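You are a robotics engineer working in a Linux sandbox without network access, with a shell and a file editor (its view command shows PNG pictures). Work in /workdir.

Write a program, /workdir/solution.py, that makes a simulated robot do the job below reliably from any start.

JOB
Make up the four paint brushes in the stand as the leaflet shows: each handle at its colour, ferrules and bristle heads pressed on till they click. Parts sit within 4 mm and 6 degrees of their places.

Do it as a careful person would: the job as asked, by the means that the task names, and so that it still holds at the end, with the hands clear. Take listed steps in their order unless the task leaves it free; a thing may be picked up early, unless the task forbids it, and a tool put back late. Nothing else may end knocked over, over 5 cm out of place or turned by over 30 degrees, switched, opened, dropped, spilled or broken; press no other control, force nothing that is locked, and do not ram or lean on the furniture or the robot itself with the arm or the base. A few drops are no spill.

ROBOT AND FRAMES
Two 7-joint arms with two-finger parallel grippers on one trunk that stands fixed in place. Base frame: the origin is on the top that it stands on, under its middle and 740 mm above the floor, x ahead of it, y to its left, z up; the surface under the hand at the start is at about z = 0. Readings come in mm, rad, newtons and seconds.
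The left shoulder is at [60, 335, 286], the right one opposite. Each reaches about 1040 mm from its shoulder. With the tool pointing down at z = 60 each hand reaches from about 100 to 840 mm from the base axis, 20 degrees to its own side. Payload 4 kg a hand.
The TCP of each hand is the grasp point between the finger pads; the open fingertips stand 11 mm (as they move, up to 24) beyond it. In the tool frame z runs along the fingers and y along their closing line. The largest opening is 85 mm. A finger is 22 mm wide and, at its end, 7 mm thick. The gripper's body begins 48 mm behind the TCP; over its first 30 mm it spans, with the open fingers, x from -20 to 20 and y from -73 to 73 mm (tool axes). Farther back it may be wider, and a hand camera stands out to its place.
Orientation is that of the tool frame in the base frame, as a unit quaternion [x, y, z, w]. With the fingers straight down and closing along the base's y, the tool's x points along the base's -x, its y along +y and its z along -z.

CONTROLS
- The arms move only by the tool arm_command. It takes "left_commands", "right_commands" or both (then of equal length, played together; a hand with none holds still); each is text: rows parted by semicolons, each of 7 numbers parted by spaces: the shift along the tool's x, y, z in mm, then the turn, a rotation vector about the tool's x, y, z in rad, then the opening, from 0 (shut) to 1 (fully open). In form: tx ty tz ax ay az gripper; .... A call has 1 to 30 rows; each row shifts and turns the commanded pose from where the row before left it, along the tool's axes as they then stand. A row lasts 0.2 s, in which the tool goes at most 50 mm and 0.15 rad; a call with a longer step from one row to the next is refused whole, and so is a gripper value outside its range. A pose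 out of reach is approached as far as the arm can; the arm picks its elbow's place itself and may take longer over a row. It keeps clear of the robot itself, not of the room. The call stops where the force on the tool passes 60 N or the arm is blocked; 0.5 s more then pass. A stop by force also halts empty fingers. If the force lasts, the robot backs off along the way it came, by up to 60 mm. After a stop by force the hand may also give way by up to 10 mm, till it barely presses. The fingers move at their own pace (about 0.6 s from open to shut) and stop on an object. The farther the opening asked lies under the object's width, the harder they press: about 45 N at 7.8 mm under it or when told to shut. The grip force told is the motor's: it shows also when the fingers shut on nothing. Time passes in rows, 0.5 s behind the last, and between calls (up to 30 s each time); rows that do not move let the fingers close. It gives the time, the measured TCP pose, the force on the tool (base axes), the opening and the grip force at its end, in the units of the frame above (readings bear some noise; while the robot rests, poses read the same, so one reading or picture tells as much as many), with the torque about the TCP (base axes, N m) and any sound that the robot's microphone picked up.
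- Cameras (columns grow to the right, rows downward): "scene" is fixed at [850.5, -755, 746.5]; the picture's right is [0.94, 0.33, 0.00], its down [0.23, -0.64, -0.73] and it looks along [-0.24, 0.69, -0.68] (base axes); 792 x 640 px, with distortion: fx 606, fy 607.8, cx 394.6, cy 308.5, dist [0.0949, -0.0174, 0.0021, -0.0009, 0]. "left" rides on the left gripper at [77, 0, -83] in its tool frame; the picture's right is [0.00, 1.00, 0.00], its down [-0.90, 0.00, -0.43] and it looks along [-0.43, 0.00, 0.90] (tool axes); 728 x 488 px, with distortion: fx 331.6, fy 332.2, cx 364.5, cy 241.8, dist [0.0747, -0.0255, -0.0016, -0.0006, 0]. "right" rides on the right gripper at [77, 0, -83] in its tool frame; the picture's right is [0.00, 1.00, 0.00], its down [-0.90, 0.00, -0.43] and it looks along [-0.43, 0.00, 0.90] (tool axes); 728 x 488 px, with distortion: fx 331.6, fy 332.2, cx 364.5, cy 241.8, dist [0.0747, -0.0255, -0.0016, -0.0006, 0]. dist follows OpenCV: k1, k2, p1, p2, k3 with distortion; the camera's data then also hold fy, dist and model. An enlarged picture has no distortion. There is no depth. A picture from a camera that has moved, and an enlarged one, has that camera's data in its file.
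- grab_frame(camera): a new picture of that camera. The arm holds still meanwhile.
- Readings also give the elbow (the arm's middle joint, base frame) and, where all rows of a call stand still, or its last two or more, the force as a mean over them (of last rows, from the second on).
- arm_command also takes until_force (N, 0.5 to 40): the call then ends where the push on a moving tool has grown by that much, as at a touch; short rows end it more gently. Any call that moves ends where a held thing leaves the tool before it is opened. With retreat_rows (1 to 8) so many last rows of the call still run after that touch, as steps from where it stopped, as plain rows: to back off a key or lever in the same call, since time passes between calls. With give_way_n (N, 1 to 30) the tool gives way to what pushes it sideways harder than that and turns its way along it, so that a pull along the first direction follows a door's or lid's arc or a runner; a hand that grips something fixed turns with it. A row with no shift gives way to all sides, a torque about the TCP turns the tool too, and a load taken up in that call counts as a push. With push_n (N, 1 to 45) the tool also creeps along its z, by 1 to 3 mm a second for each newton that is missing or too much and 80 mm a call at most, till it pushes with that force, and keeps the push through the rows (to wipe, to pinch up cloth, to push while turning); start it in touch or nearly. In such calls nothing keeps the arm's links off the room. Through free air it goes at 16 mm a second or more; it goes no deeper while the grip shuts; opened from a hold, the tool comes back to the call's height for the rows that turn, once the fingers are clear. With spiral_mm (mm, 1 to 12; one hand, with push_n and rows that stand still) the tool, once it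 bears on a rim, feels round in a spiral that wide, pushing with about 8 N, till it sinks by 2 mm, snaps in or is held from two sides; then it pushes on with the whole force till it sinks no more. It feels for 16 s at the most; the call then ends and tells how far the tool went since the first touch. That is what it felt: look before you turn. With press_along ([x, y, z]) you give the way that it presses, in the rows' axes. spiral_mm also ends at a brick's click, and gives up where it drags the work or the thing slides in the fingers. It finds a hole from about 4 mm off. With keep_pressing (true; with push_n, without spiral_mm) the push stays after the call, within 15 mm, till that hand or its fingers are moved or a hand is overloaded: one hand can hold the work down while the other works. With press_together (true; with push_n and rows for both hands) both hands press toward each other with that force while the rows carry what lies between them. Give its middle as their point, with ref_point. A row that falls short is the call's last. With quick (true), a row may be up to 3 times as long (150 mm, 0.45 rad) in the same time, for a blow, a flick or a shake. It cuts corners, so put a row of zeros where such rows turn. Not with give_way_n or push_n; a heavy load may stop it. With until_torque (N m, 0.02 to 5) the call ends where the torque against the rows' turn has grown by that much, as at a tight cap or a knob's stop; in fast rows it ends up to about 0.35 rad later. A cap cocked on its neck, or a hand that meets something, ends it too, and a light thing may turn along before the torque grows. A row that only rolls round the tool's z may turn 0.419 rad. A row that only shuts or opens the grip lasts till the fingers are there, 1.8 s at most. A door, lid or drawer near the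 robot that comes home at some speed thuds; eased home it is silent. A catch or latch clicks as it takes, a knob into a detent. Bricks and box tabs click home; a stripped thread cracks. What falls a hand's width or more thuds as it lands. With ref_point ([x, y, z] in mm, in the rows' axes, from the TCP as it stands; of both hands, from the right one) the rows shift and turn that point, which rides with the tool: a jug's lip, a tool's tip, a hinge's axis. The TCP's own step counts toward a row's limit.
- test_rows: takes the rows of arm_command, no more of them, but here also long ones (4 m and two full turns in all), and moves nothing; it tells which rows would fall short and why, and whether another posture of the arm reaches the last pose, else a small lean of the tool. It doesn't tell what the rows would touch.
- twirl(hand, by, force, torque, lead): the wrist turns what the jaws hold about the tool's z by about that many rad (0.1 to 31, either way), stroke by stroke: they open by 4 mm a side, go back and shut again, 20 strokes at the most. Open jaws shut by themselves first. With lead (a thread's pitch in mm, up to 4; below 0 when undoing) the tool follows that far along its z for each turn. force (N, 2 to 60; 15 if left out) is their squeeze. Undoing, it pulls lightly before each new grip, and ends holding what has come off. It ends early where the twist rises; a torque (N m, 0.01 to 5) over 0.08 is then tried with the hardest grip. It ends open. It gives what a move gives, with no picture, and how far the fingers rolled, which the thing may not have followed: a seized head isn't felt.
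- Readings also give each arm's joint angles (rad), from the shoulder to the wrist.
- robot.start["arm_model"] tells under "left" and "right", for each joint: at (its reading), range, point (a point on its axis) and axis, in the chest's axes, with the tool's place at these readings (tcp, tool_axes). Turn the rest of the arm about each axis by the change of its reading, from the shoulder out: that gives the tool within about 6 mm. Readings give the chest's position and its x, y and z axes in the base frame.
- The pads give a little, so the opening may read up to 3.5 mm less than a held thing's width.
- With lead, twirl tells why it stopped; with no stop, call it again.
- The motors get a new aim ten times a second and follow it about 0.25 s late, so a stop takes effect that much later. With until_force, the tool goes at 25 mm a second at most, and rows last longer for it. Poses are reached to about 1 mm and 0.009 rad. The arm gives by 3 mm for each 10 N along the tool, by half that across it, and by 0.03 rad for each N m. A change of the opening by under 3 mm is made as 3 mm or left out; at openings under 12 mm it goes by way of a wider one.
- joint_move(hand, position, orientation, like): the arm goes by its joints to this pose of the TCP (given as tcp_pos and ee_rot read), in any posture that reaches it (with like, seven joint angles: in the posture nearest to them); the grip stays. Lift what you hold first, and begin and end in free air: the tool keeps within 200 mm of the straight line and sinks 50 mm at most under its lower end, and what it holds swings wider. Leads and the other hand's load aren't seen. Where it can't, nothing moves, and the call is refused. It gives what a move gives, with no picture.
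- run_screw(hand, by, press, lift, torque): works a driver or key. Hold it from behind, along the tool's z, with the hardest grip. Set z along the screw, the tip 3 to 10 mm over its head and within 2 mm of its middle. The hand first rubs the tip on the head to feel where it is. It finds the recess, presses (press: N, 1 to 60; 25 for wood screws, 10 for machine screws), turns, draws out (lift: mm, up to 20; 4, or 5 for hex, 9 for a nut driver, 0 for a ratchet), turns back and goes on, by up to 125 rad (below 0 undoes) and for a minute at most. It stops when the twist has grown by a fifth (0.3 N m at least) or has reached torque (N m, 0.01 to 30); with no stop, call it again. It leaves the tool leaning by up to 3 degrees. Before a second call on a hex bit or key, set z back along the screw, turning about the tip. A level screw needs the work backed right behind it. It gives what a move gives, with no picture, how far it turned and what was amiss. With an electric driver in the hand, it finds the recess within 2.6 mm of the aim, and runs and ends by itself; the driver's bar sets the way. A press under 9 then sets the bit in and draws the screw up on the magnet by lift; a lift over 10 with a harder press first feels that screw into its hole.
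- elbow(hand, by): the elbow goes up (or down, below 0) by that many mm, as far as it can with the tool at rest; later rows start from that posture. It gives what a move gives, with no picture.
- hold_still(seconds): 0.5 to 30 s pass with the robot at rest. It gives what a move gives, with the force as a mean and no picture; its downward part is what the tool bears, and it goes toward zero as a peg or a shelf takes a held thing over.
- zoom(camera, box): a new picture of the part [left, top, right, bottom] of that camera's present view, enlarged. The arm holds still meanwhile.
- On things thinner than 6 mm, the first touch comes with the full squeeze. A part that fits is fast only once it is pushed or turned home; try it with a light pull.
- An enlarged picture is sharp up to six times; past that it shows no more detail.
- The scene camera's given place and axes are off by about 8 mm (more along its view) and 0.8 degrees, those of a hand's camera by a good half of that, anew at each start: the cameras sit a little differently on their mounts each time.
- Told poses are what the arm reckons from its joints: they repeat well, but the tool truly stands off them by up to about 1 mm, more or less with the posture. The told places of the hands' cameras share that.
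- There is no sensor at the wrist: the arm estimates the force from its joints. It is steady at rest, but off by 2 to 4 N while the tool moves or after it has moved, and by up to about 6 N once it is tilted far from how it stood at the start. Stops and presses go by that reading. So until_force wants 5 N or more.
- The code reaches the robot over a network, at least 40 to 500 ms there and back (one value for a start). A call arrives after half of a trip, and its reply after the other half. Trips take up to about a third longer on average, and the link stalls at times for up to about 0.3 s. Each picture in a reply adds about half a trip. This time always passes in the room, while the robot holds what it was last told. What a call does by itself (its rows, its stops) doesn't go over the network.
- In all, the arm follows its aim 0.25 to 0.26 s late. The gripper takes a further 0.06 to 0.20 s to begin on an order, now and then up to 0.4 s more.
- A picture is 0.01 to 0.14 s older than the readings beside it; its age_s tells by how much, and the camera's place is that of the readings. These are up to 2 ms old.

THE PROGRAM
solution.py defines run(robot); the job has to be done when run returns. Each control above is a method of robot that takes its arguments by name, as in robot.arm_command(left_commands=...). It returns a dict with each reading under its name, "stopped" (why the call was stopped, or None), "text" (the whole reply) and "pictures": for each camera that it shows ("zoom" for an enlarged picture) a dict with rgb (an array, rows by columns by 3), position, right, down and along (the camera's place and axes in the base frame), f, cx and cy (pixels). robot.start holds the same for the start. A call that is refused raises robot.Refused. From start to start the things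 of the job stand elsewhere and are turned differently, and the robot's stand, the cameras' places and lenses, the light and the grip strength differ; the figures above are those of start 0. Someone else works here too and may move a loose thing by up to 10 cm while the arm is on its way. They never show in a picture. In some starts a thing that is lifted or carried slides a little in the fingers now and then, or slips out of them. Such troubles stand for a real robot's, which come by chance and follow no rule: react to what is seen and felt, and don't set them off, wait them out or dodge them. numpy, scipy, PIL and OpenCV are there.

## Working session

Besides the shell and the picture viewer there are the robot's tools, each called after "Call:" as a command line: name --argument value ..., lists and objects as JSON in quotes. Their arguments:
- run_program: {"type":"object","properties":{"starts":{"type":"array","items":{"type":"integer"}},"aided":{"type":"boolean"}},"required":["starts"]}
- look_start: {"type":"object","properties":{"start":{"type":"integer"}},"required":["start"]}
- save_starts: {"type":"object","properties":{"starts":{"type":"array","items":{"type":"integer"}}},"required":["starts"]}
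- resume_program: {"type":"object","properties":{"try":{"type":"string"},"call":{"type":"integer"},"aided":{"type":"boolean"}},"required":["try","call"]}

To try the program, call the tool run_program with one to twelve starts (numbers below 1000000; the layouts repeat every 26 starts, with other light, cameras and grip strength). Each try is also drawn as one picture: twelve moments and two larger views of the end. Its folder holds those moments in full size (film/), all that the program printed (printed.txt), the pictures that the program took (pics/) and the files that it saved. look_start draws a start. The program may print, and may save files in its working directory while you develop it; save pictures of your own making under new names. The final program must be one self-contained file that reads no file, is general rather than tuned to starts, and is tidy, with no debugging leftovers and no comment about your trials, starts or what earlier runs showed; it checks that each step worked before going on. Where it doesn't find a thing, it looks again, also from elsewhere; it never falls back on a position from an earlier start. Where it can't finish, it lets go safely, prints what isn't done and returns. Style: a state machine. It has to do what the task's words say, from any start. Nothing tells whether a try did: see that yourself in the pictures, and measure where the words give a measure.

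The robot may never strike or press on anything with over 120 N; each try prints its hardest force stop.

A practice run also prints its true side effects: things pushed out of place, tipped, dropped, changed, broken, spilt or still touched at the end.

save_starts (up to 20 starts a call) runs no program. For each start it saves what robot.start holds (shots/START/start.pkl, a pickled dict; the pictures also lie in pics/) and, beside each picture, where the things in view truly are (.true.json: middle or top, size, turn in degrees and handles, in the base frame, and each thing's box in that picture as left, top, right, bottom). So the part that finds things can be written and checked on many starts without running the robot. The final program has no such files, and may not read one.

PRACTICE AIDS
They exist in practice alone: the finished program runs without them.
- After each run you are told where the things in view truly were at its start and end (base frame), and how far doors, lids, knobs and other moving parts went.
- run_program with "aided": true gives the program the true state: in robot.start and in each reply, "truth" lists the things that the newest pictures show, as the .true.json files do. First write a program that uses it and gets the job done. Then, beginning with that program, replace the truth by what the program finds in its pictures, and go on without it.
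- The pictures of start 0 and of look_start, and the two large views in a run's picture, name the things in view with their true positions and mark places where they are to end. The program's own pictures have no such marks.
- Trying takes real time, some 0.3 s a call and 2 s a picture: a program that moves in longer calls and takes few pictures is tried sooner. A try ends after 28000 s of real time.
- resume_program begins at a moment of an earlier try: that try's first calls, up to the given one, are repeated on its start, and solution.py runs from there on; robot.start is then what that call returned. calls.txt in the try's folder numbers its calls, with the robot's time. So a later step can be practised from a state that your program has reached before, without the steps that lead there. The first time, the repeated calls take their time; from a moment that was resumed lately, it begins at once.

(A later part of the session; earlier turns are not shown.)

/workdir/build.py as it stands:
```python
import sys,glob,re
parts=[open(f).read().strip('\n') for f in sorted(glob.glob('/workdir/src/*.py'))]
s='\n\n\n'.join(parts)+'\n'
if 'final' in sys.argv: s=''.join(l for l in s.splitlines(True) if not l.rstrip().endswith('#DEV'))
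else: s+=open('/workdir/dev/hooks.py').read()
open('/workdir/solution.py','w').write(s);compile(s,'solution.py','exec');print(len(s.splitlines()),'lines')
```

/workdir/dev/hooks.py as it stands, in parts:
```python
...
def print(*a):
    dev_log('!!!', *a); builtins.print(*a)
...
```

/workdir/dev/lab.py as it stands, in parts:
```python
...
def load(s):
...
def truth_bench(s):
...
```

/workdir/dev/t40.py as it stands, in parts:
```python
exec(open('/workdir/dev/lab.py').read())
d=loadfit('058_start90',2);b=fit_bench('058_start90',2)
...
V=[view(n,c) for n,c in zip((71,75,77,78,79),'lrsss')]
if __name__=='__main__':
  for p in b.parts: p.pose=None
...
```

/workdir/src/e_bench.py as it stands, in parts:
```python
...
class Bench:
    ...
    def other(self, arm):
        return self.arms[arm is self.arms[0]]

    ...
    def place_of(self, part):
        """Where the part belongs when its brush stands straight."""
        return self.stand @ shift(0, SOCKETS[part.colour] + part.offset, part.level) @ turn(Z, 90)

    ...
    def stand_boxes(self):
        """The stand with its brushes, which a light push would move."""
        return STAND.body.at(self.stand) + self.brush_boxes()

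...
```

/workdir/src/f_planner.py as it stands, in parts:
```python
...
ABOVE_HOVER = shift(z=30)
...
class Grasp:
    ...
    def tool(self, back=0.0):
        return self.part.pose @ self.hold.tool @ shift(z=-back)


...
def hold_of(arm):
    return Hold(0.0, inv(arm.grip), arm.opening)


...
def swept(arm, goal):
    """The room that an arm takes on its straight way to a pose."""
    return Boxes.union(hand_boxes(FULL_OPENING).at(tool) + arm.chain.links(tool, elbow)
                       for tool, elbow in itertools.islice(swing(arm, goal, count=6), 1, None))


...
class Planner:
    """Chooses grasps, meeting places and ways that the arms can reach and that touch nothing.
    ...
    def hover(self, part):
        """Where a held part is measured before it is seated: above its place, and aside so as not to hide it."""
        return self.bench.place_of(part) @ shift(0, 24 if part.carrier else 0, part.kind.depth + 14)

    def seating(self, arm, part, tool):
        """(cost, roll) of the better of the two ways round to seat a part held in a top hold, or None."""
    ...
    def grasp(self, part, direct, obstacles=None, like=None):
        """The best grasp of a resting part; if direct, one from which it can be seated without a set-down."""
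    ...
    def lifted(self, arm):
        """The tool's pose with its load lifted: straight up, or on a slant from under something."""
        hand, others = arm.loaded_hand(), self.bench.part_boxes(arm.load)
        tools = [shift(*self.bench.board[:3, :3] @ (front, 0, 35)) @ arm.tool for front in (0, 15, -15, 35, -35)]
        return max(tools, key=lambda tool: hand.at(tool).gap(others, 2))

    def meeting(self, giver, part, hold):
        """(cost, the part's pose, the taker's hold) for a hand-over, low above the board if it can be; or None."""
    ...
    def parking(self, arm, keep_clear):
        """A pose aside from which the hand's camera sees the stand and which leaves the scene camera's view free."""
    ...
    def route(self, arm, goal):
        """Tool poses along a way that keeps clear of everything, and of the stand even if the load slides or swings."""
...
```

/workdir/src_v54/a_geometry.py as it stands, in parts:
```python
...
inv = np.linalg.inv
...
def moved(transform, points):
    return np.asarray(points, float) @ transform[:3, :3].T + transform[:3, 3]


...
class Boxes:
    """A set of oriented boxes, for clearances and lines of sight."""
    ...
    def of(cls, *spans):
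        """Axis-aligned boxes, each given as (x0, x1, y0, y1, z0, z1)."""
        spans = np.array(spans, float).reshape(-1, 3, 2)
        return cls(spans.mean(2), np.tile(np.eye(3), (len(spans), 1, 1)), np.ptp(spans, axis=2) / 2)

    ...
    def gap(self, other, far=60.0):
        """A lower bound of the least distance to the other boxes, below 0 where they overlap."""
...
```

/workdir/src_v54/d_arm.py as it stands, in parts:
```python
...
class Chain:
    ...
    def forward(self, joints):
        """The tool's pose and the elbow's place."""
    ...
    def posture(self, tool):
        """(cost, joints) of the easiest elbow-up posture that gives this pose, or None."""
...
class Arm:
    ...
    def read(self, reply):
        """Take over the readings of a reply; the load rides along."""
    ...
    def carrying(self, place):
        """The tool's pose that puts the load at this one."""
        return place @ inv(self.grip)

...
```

```bash
cd /workdir && cat > dev/t41.py <<'EOF'
import sys
src=sys.argv[1]
exec(open('/workdir/dev/lab.py').read())
_droop=droop
if src!='src': exec(compile(open(f'/workdir/{src}/f_planner.py').read(),'p','exec'))
cv2.setNumThreads(1)
def put(a,T):
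    a.tool=T;a.joints=a.chain.posture(T)[1];a.elbow=a.chain.forward(a.joints)[1]
    if a.load: a.load.pose=T@a.grip
def one(s):
    out=[]
    b=truth_bench(s);P=Planner(b);b.calibrated=True
    def park(a,keep=Boxes.of()): put(a,P.parking(a,keep))
    def go(a,goal):
        park(b.other(a),swept(a,goal));t=time.process_time()
        try: tools=P.route(a,goal)
        except NoWay: put(a,goal);return (-1,-99,time.process_time()-t)
        t=time.process_time()-t
        g=min(_droop(a.load,hold_of(a),T).gap(b.stand_boxes()) for T in tools[2:-1] or tools)
        h=max(T[2,3] for T in tools);put(a,goal);return h,g,t
    for a in b.arms: park(a)
    for p in b.parts:
        if p.pose is None: out.append((s,p.name,'none'));p.pose=b.place_of(p);p.seated=True;continue
        g=P.grasp(p,True)
        if g:
            a=g.arm;a.load=p;a.grip=inv(g.hold.tool);a.opening=g.hold.width;put(a,g.tool());put(a,P.lifted(a));r1=None;m=None
            if not P.seating(a,p,inv(a.grip)):
                t=time.process_time();m=P.meeting(a,p,hold_of(a));t=time.process_time()-t
                if m:
                    r1=go(a,a.carrying(m[1]));k=b.other(a);k.load=p;k.grip=inv(m[2].tool);k.opening=m[2].width;a.load=None;put(k,m[1]@m[2].tool);a=k
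                    r1=(m[0],moved(inv(b.board),p.middle),t,*r1)
            r2=None
            if se:=P.seating(a,p,inv(a.grip)):
                a.grip=a.grip@se[1];r2=go(a,a.carrying(ABOVE_HOVER@P.hover(p)))
            out.append((s,p.name,r1,r2));a.load=None
        else: out.append((s,p.name,'nograsp'))
        p.pose=b.place_of(p);p.seated=True
    return out
if __name__=='__main__':
    from multiprocessing import Pool
    R=sum(Pool(4).map(one,range(26),1),[])
    pickle.dump(R,open(f'/tmp/t41_{src}.pkl','wb'))
EOF
nproc; export OMP_NUM_THREADS=1 OPENBLAS_NUM_THREADS=1; time python dev/t41.py src 2>&1 | tail; time python dev/t41.py src_v54 2>&1 | tail
```

```text
2
Still running in the background as job /tmp/bash_jobs.1000/7952a00d9ec4 (pid 7250).
real	7m40.690s
user	14m52.116s
sys	0m0.231s
```

```bash
cd /workdir && cat /tmp/bash_jobs.1000/7952a00d9ec4/std*; cat > /tmp/c41.py <<'EOF'
import pickle,numpy as np,sys
np.set_printoptions(precision=1,suppress=True,linewidth=200)
for src in sys.argv[1:]:
    R=pickle.load(open(f'/tmp/t41_{src}.pkl','rb'))
    print(src,len(R),[r for r in R if len(r)==3])
    R=[r for r in R if len(r)==4]
    print(' no seating',[(r[0],r[1]) for r in R if r[3] is None])
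    for kind in ('handle','ferrule','head'):
        A=[r for r in R if kind in r[1] and r[2]]
        z=np.array([r[2][1][2] for r in A]);print(' ',kind,len(A),'meet z',dict(zip(*map(lambda a:a.tolist(),np.unique(z.round(),return_counts=True)))),'cost %.2f'%np.mean([r[2][0] for r in A]),'t max %.1f'%max(r[2][2] for r in A))
        M=np.array([r[2][3:] for r in A]);print('     route1 noway',(M[:,0]<0).sum(),'h',np.percentile(M[:,0],(50,90,100)),'droop<0',(M[:,1]<0).sum(),'t',np.percentile(M[:,2],(50,90,100)))
        M=np.array([r[3] for r in R if kind in r[1] and r[3]]);print('     route2 noway',(M[:,0]<0).sum(),'h',np.percentile(M[:,0],(50,90,100)),'droop<0',(M[:,1]<0).sum(),'t',np.percentile(M[:,2],(50,90,100)))
EOF
python /tmp/c41.py src_v54 src
```

```text
real	7m40.690s
user	14m52.116s
sys	0m0.231s

real	6m39.047s
user	12m56.246s
sys	0m0.267s
2
src_v54 338 [(1, 'narrow ferrule', 'nograsp'), (20, 'second twin head', 'nograsp'), (23, 'second twin head', 'nograsp'), (25, 'second twin head', 'nograsp')]
 no seating []
  handle 104 meet z {105.0: 76, 150.0: 28} cost 1.47 t max 1.3
     route1 noway 0 h [137.6 240.  330.6] droop<0 59 t [0.3 0.8 1.1]
     route2 noway 0 h [273.4 342.  371.2] droop<0 8 t [0.3 0.5 0.5]
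  ferrule 97 meet z {65.0: 21, 105.0: 63, 150.0: 13} cost 2.81 t max 3.7
     route1 noway 0 h [113.8 153.6 161. ] droop<0 0 t [0.1 0.3 0.5]
     route2 noway 0 h [320.  323.4 402.7] droop<0 0 t [1.1 1.4 1.6]
  head 38 meet z {65.0: 7, 105.0: 23, 150.0: 8} cost 2.28 t max 3.6
     route1 noway 0 h [126.5 170.  277.4] droop<0 0 t [0.1 0.4 0.7]
     route2 noway 0 h [320.  343.4 418. ] droop<0 0 t [1.1 1.4 1.7]
src 338 [(1, 'narrow ferrule', 'nograsp'), (20, 'second twin head', 'nograsp'), (23, 'second twin head', 'nograsp'), (25, 'second twin head', 'nograsp')]
 no seating []
  handle 104 meet z {105.0: 76, 150.0: 28} cost 1.47 t max 1.1
     route1 noway 0 h [170.  240.  330.6] droop<0 0 t [0.7 1.1 1.6]
     route2 noway 0 h [273.4 371.1 371.7] droop<0 0 t [0.3 0.5 0.7]
  ferrule 97 meet z {65.0: 21, 105.0: 63, 150.0: 13} cost 2.81 t max 3.4
     route1 noway 0 h [113.8 153.6 161. ] droop<0 0 t [0.1 0.4 0.7]
     route2 noway 0 h [320.  323.4 402.7] droop<0 0 t [1.5 1.8 2.3]
  head 38 meet z {65.0: 7, 105.0: 23, 150.0: 8} cost 2.28 t max 3.4
     route1 noway 0 h [126.5 170.  277.4] droop<0 0 t [0.2 0.5 0.9]
     route2 noway 0 h [320.  343.4 418. ] droop<0 0 t [1.5 1.8 2.3]
```

```bash
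cd /workdir && python build.py && awk 'length>120' src/*.py | head
```

```text
2662 lines
```

Call:
run_program --starts '[90,98]'

```text
start 90: the program ran to its end; ended at 1036 s after 562 calls; force stops 0; side effects: none; picture: runs/059_start90/film.png
truly, at the start (base frame, mm): blue brush handle middle [482.0, -375.0, 17.0], turned 90.0 degrees; orange brush handle middle [482.0, -270.0, 17.0], turned 90.0 degrees; yellow brush handle middle [481.0, 240.0, 17.0], turned 90.0 degrees; red brush handle middle [481.0, 330.0, 17.0], turned 90.0 degrees; double tin ferrule middle [674.0, -351.0, 18.0], turned 151.0 degrees; twin bristle head middle [693.0, 38.0, 15.0], turned 114.0 degrees; twin bristle head middle [584.0, 151.0, 15.0], turned 173.0 degrees; wide tin ferrule middle [614.0, -260.0, 18.0], turned 90.0 degrees; wide bristle head middle [633.0, 176.0, 44.0], turned 90.0 degrees; medium tin ferrule middle [617.0, -148.0, 18.0], turned 10.0 degrees; medium bristle head middle [633.0, 262.0, 44.0], turned 90.0 degrees; narrow tin ferrule middle [663.0, -47.0, 18.0], turned -72.0 degrees; narrow bristle head middle [633.0, 330.0, 44.0], turned 90.0 degrees; brush stand middle [483.0, -15.0, 40.0], turned 90.0 degrees; brush job board middle [533.0, -15.0, 9.0], turned 90.0 degrees; brush leaflet middle [192.0, -23.0, 133.0], turned 84.0 degrees
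truly, at the end (base frame, mm): blue brush handle middle [483.0, -140.0, 102.0], turned -90.0 degrees; orange brush handle middle [483.0, -40.0, 102.0], turned -90.0 degrees; yellow brush handle middle [483.0, 46.0, 102.0], turned -90.0 degrees; red brush handle middle [483.0, 113.0, 102.0], turned -90.0 degrees; double tin ferrule middle [483.0, -140.0, 185.0], turned 90.0 degrees; twin bristle head middle [483.0, -159.0, 218.0], turned 90.0 degrees; twin bristle head middle [483.0, -120.0, 218.0], turned 91.0 degrees; wide tin ferrule middle [483.0, -40.0, 185.0], turned 90.0 degrees; wide bristle head middle [483.0, -40.0, 218.0], turned 90.0 degrees; medium tin ferrule middle [483.0, 46.0, 185.0], turned 90.0 degrees; medium bristle head middle [483.0, 45.0, 218.0], turned -90.0 degrees; narrow tin ferrule middle [483.0, 113.0, 185.0], turned 90.0 degrees; narrow bristle head middle [483.0, 113.0, 218.0], turned -90.0 degrees
All four brushes are made up.

start 98: the program ran to its end; ended at 1558 s after 720 calls; force stops 0; side effects: none; picture: runs/059_start98/film.png
truly, at the start (base frame, mm): blue brush handle middle [217.0, -181.0, 17.0], turned 45.0 degrees; orange brush handle middle [291.0, -107.0, 17.0], turned 45.0 degrees; yellow brush handle middle [652.0, 253.0, 17.0], turned 45.0 degrees; red brush handle middle [715.0, 317.0, 17.0], turned 45.0 degrees; double tin ferrule middle [293.0, -335.0, 18.0], turned 161.0 degrees; twin bristle head middle [646.0, -31.0, 15.0], turned 127.0 degrees; twin bristle head middle [730.0, 48.0, 15.0], turned 111.0 degrees; wide tin ferrule middle [425.0, -227.0, 18.0], turned -74.0 degrees; wide bristle head middle [713.0, 101.0, 44.0], turned 45.0 degrees; medium tin ferrule middle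 [469.0, -144.0, 26.0], turned 45.0 degrees; medium bristle head middle [774.0, 162.0, 44.0], turned 45.0 degrees; narrow tin ferrule middle [559.0, -67.0, 18.0], turned 86.0 degrees; narrow bristle head middle [822.0, 209.0, 44.0], turned 45.0 degrees; brush leaflet middle [235.0, 170.0, 133.0], turned 46.0 degrees; brush stand middle [472.0, 72.0, 40.0], turned 45.0 degrees; brush job board middle [508.0, 37.0, 9.0], turned 45.0 degrees
truly, at the end (base frame, mm): blue brush handle middle [384.0, -16.0, 102.0], turned -135.0 degrees; orange brush handle middle [455.0, 54.0, 102.0], turned -135.0 degrees; yellow brush handle middle [515.0, 114.0, 102.0], turned -135.0 degrees; red brush handle middle [563.0, 163.0, 102.0], turned -135.0 degrees; double tin ferrule middle [384.0, -16.0, 185.0], turned 45.0 degrees; twin bristle head middle [370.0, -30.0, 218.0], turned -135.0 degrees; twin bristle head middle [398.0, -2.0, 218.0], turned 45.0 degrees; wide tin ferrule middle [455.0, 54.0, 185.0], turned 45.0 degrees; wide bristle head middle [455.0, 54.0, 218.0], turned 45.0 degrees; medium tin ferrule middle [515.0, 114.0, 185.0], turned 45.0 degrees; medium bristle head middle [515.0, 114.0, 218.0], turned 45.0 degrees; narrow tin ferrule middle [563.0, 163.0, 185.0], turned 45.0 degrees; narrow bristle head middle [563.0, 163.0, 218.0], turned 45.0 degrees; brush leaflet middle [235.0, 170.0, 133.0], turned 46.0 degrees; brush stand middle [472.0, 72.0, 40.0], turned 45.0 degrees
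HAND_OVER: the orange handle slipped out of the left hand
HAND_OVER: the yellow handle slipped out of the left hand
All four brushes are made up.
```

```bash
cd /workdir && grep -v "elbow\|press \|eased\|let go" runs/059_start98/log.txt | cut -c1-170 | sed -n 18,150p
```

```text
   fit 14 found medium ferrule merit 0.60 share 0.73 firm 0.64 col 0.44 seen 407 at [ 149.7 -154.9   25.9]  g0.1
== CHOOSE None None real 108 cpu 24 clock 136 call 65 rss 230
== APPROACH orange handle left real 109 cpu 24 clock 136 call 65 rss 230
   fit 15 track orange handle merit 0.60 share 0.62 firm 0.53 col 0.65 seen 808 at [  -2.4 -255.3   17.1]  
== PICK orange handle left real 123 cpu 24 clock 166 call 70 rss 230
== CARRY orange handle left real 130 cpu 24 clock 177 call 76 rss 230
== HAND_OVER orange handle left real 130 cpu 24 clock 177 call 76 rss 230
   > l heard: thud stopped in row 17 (left hand): the held thing left the tool; the commanded pose is now the measured one
!!! HAND_OVER: the orange handle slipped out of the left hand
== RECOVER orange handle left real 138 cpu 25 clock 184 call 79 rss 231
   fit 16 track wide ferrule merit 0.34 share 0.45 firm 0.33 col 0.24 seen 271 at [ 178.1 -244.4   17.4]  g2.7
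   fit 17 track medium ferrule merit 0.60 share 0.73 firm 0.61 col 0.47 seen 182 at [ 150.9 -154.7   26. ]  g0.1
   fit 18 found orange handle merit 0.60 share 0.59 firm 0.54 col 0.93 seen 539 at [ 130.1 -178.2   26. ]  
== CHOOSE orange handle left real 173 cpu 56 clock 187 call 84 rss 236
== SURVEY orange handle left real 173 cpu 56 clock 187 call 84 rss 236
   fit 19 leaflet brush stand merit 0.87 share 0.88 firm 0.76 col 0.98 seen 1225 at [-138.4  -97.2   35.9]  
== CHOOSE orange handle left real 228 cpu 75 clock 252 call 104 rss 256
== APPROACH yellow handle left real 229 cpu 76 clock 252 call 104 rss 256
   fit 20 track yellow handle merit 0.70 share 0.70 firm 0.60 col 0.80 seen 535 at [ -0.7 254.9  17.2]  
== PICK yellow handle left real 243 cpu 76 clock 280 call 109 rss 256
== CARRY yellow handle left real 249 cpu 76 clock 289 call 114 rss 256
== HAND_OVER yellow handle left real 249 cpu 76 clock 289 call 114 rss 256
   > l heard: thud stopped in row 11 (left hand): the held thing left the tool; the commanded pose is now the measured one
!!! HAND_OVER: the yellow handle slipped out of the left hand
== RECOVER yellow handle left real 257 cpu 77 clock 297 call 117 rss 256
   fit 21 track medium ferrule merit 0.47 share 0.66 firm 0.60 col 0.15 seen 77 at [ 151.  -152.9   26. ]  g0.6
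   fit 22 track wide head merit 0.39 share 0.46 firm 0.23 col 0.48 seen 425 at [151.9 190.9  42.9]  
   fit 23 found yellow handle merit 0.78 share 0.74 firm 0.68 col 0.94 seen 817 at [124.6 141.   24.7]  
   fit 24 found wide head merit 0.64 share 0.83 firm 0.61 col 0.72 seen 549 at [163.1 191.8  44. ]  
== CHOOSE yellow handle left real 279 cpu 96 clock 299 call 122 rss 256
== APPROACH blue handle left real 280 cpu 97 clock 299 call 122 rss 256
   fit 25 track blue handle merit 0.57 share 0.54 firm 0.29 col 0.89 seen 849 at [  -2.4 -360.5   17.4]  
== PICK blue handle left real 296 cpu 98 clock 329 call 127 rss 256
== CARRY blue handle left real 302 cpu 98 clock 337 call 131 rss 256
== HAND_OVER blue handle left real 302 cpu 98 clock 337 call 131 rss 256
   fit 26 grip blue handle merit 0.65 share 0.65 firm 0.46 col 0.84 seen 459 at [ 129.8 -240.8  105.5]  
== CARRY blue handle right real 326 cpu 98 clock 358 call 141 rss 256
== ALIGN blue handle right real 326 cpu 98 clock 358 call 141 rss 256
   fit 27 grip blue handle merit 0.60 share 0.62 firm 0.51 col 0.66 seen 534 at [   1.6 -125.4  164.5]  
   fit 28 stand brush stand merit 0.82 share 0.88 firm 0.60 col 0.97 seen 1297 at [-0.4  0.5 39.8]  
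== INSERT blue handle right real 338 cpu 99 clock 368 call 146 rss 256
insert -1.16 [ 1.3 -1.2  0.5]
== PRESS blue handle right real 348 cpu 99 clock 379 call 151 rss 256
== LET_GO blue handle right real 348 cpu 99 clock 379 call 151 rss 256
== VERIFY blue handle right real 352 cpu 99 clock 383 call 154 rss 256
   fit 29 seated blue handle merit 0.53 share 0.60 firm 0.49 col 0.49 seen 587 at [  -0.5 -124.9  101. ]  
== CHOOSE blue handle right real 354 cpu 99 clock 383 call 156 rss 256
== SURVEY blue handle right real 354 cpu 99 clock 383 call 156 rss 256
== CHOOSE blue handle right real 389 cpu 115 clock 415 call 171 rss 256
== SURVEY blue handle right real 389 cpu 115 clock 415 call 171 rss 256
   fit 30 leaflet brush stand merit 0.89 share 0.90 firm 0.81 col 0.97 seen 1224 at [-138.4  -97.2   35.9]  
== CHOOSE blue handle right real 434 cpu 134 clock 459 call 187 rss 257
== APPROACH red handle left real 436 cpu 136 clock 459 call 187 rss 257
   fit 31 track red handle merit 0.73 share 0.72 firm 0.60 col 0.87 seen 499 at [ -0.5 345.   17.3]  
== PICK red handle left real 450 cpu 136 clock 488 call 192 rss 257
== CARRY red handle left real 457 cpu 136 clock 497 call 196 rss 257
== HAND_OVER red handle left real 457 cpu 136 clock 497 call 196 rss 257
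   fit 32 grip red handle merit 0.56 share 0.64 firm 0.57 col 0.48 seen 321 at [ 29.7 239.8 105.6]  
== CARRY red handle right real 483 cpu 137 clock 521 call 208 rss 257
== ALIGN red handle right real 483 cpu 137 clock 521 call 208 rss 257
   fit 33 grip red handle merit 0.68 share 0.62 firm 0.56 col 0.86 seen 338 at [  0.3 127.  164.7]  
   fit 34 stand brush stand merit 0.87 share 0.89 firm 0.78 col 0.95 seen 1764 at [-0.   0.1 40.4]  
== INSERT red handle right real 496 cpu 137 clock 532 call 215 rss 257
insert -0.25 [0.  0.1 0.1]
== PRESS red handle right real 507 cpu 137 clock 543 call 220 rss 257
== LET_GO red handle right real 507 cpu 137 clock 543 call 220 rss 257
== VERIFY red handle right real 512 cpu 137 clock 547 call 223 rss 257
   fit 35 seated red handle merit 0.62 share 0.61 firm 0.53 col 0.73 seen 322 at [  0.1 127.9 101.5]  
== CHOOSE red handle right real 513 cpu 138 clock 547 call 225 rss 257
== SURVEY red handle right real 513 cpu 138 clock 547 call 225 rss 257
== CHOOSE red handle right real 548 cpu 154 clock 579 call 240 rss 257
== SURVEY red handle right real 548 cpu 154 clock 579 call 240 rss 257
   fit 36 leaflet brush stand merit 0.87 share 0.88 firm 0.77 col 0.98 seen 1242 at [-138.4  -97.2   35.9]  
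== CHOOSE red handle right real 593 cpu 173 clock 626 call 258 rss 257
== APPROACH yellow handle right real 594 cpu 174 clock 626 call 258 rss 257
   fit 37 track yellow handle merit 0.71 share 0.65 firm 0.60 col 0.89 seen 804 at [123.7 140.9  24.6]  
== PICK yellow handle right real 609 cpu 174 clock 655 call 263 rss 257
== CARRY yellow handle right real 615 cpu 174 clock 665 call 267 rss 257
== HAND_OVER yellow handle right real 615 cpu 174 clock 665 call 267 rss 257
   fit 38 grip yellow handle merit 0.57 share 0.67 firm 0.62 col 0.43 seen 366 at [ 90.3 159.5 104.3]  
== CARRY yellow handle left real 643 cpu 176 clock 693 call 281 rss 257
== ALIGN yellow handle left real 643 cpu 176 clock 693 call 281 rss 257
   fit 39 grip yellow handle merit 0.65 share 0.61 firm 0.51 col 0.82 seen 433 at [ -0.2  59.5 166.2]  
   fit 40 stand brush stand merit 0.87 share 0.89 firm 0.77 col 0.93 seen 1956 at [ 0.3 -0.5 39.9]  
== INSERT yellow handle left real 655 cpu 176 clock 704 call 286 rss 257
insert 0.01 [-1.7 -1.4  0.8]
== PRESS yellow handle left real 665 cpu 176 clock 714 call 291 rss 257
== LET_GO yellow handle left real 665 cpu 176 clock 714 call 291 rss 257
== VERIFY yellow handle left real 671 cpu 176 clock 719 call 294 rss 257
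   fit 41 seated yellow handle merit 0.64 share 0.60 firm 0.49 col 0.82 seen 469 at [ -0.4  59.8 101.5]  
== CHOOSE yellow handle left real 672 cpu 176 clock 719 call 296 rss 257
== SURVEY yellow handle left real 672 cpu 176 clock 719 call 296 rss 257
== CHOOSE yellow handle left real 701 cpu 191 clock 742 call 309 rss 257
== SURVEY yellow handle left real 701 cpu 191 clock 742 call 309 rss 257
   fit 42 leaflet brush stand merit 0.87 share 0.88 firm 0.77 col 0.98 seen 1242 at [-138.4  -97.2   35.9]  
== CHOOSE yellow handle left real 745 cpu 210 clock 786 call 326 rss 258
== APPROACH orange handle right real 746 cpu 211 clock 786 call 326 rss 258
   fit 43 track orange handle merit 0.60 share 0.66 firm 0.60 col 0.68 seen 688 at [ 129.2 -177.8   27.1]  
== PICK orange handle right real 761 cpu 211 clock 816 call 331 rss 258
== CARRY orange handle right real 769 cpu 211 clock 827 call 338 rss 258
== HAND_OVER orange handle right real 769 cpu 211 clock 827 call 338 rss 258
   fit 44 grip orange handle merit 0.45 share 0.64 firm 0.56 col 0.14 seen 391 at [ 87.3 -78.  146.9]  
== CARRY orange handle left real 797 cpu 214 clock 855 call 350 rss 258
== ALIGN orange handle left real 797 cpu 214 clock 855 call 350 rss 258
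   fit 45 grip orange handle merit 0.59 share 0.65 firm 0.51 col 0.62 seen 488 at [ -0.  -25.  166.7]  
   fit 46 stand brush stand merit 0.83 share 0.89 firm 0.74 col 0.86 seen 1506 at [ 0.2 -0.6 39.8]  
== INSERT orange handle left real 814 cpu 214 clock 873 call 360 rss 258
insert -0.16 [-1.  -0.1 -0.4]
== PRESS orange handle left real 821 cpu 214 clock 881 call 363 rss 258
== LET_GO orange handle left real 821 cpu 214 clock 881 call 363 rss 258
== VERIFY orange handle left real 825 cpu 214 clock 885 call 366 rss 258
   fit 47 seated orange handle merit 0.56 share 0.61 firm 0.51 col 0.58 seen 539 at [ -0.2 -25.2 101.3]  
== CHOOSE orange handle left real 826 cpu 214 clock 885 call 368 rss 258
== SURVEY orange handle left real 826 cpu 214 clock 885 call 368 rss 258
   fit 48 found wide ferrule merit 0.79 share 0.76 firm 0.62 col 0.99 seen 507 at [ 177.8 -244.9   17.3]  g0.1
== CHOOSE orange handle left real 841 cpu 216 clock 907 call 380 rss 258
== APPROACH medium ferrule right real 846 cpu 222 clock 907 call 380 rss 258
   fit 49 track medium ferrule merit 0.63 share 0.67 firm 0.63 col 0.59 seen 246 at [ 150.2 -154.7   25.9]  g0.6
== PICK medium ferrule right real 855 cpu 222 clock 924 call 385 rss 258
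== CARRY medium ferrule right real 860 cpu 222 clock 934 call 391 rss 258
== ALIGN medium ferrule right real 860 cpu 222 clock 934 call 391 rss 258
   fit 50 grip medium ferrule merit 0.66 share 0.68 firm 0.60 col 0.70 seen 184 at [-24.   59.9 214.1]  g0.6
   fit 51 seated yellow handle merit 0.64 share 0.59 firm 0.56 col 0.78 seen 436 at [  0.1  59.8 101.7]  
== INSERT medium ferrule right real 872 cpu 223 clock 945 call 396 rss 258
insert 1.10 [-0.2 -0.5 -0.1]
== PRESS medium ferrule right real 877 cpu 223 clock 951 call 399 rss 258
   > r heard: snap
== LET_GO medium ferrule right real 886 cpu 223 clock 958 call 402 rss 258
== VERIFY medium ferrule right real 891 cpu 223 clock 962 call 405 rss 258
   fit 52 seated medium ferrule merit 0.77 share 0.74 firm 0.63 col 0.94 seen 243 at [ -0.4  60.3 185.1]  g1.5
== CHOOSE medium ferrule right real 892 cpu 224 clock 962 call 407 rss 258
== APPROACH narrow ferrule right real 897 cpu 229 clock 962 call 407 rss 258
   fit 53 track narrow ferrule merit 0.64 share 0.68 firm 0.60 col 0.63 seen 212 at [159.2 -36.9  17.4]  g4.4
```

```bash
cd /workdir && python build.py final && grep -n "dev_\|DEV\|truth" solution.py; awk 'length>120' solution.py; cp solution.py final_v60.py; rm -rf src_v60; cp -r src src_v60; md5sum solution.py; python -m pyflakes solution.py 2>&1 | head
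```

```text
2440 lines
0e0284c4e1f4d0443abb8b2e3f984e4d  solution.py
python3.13: No module named pyflakes
```

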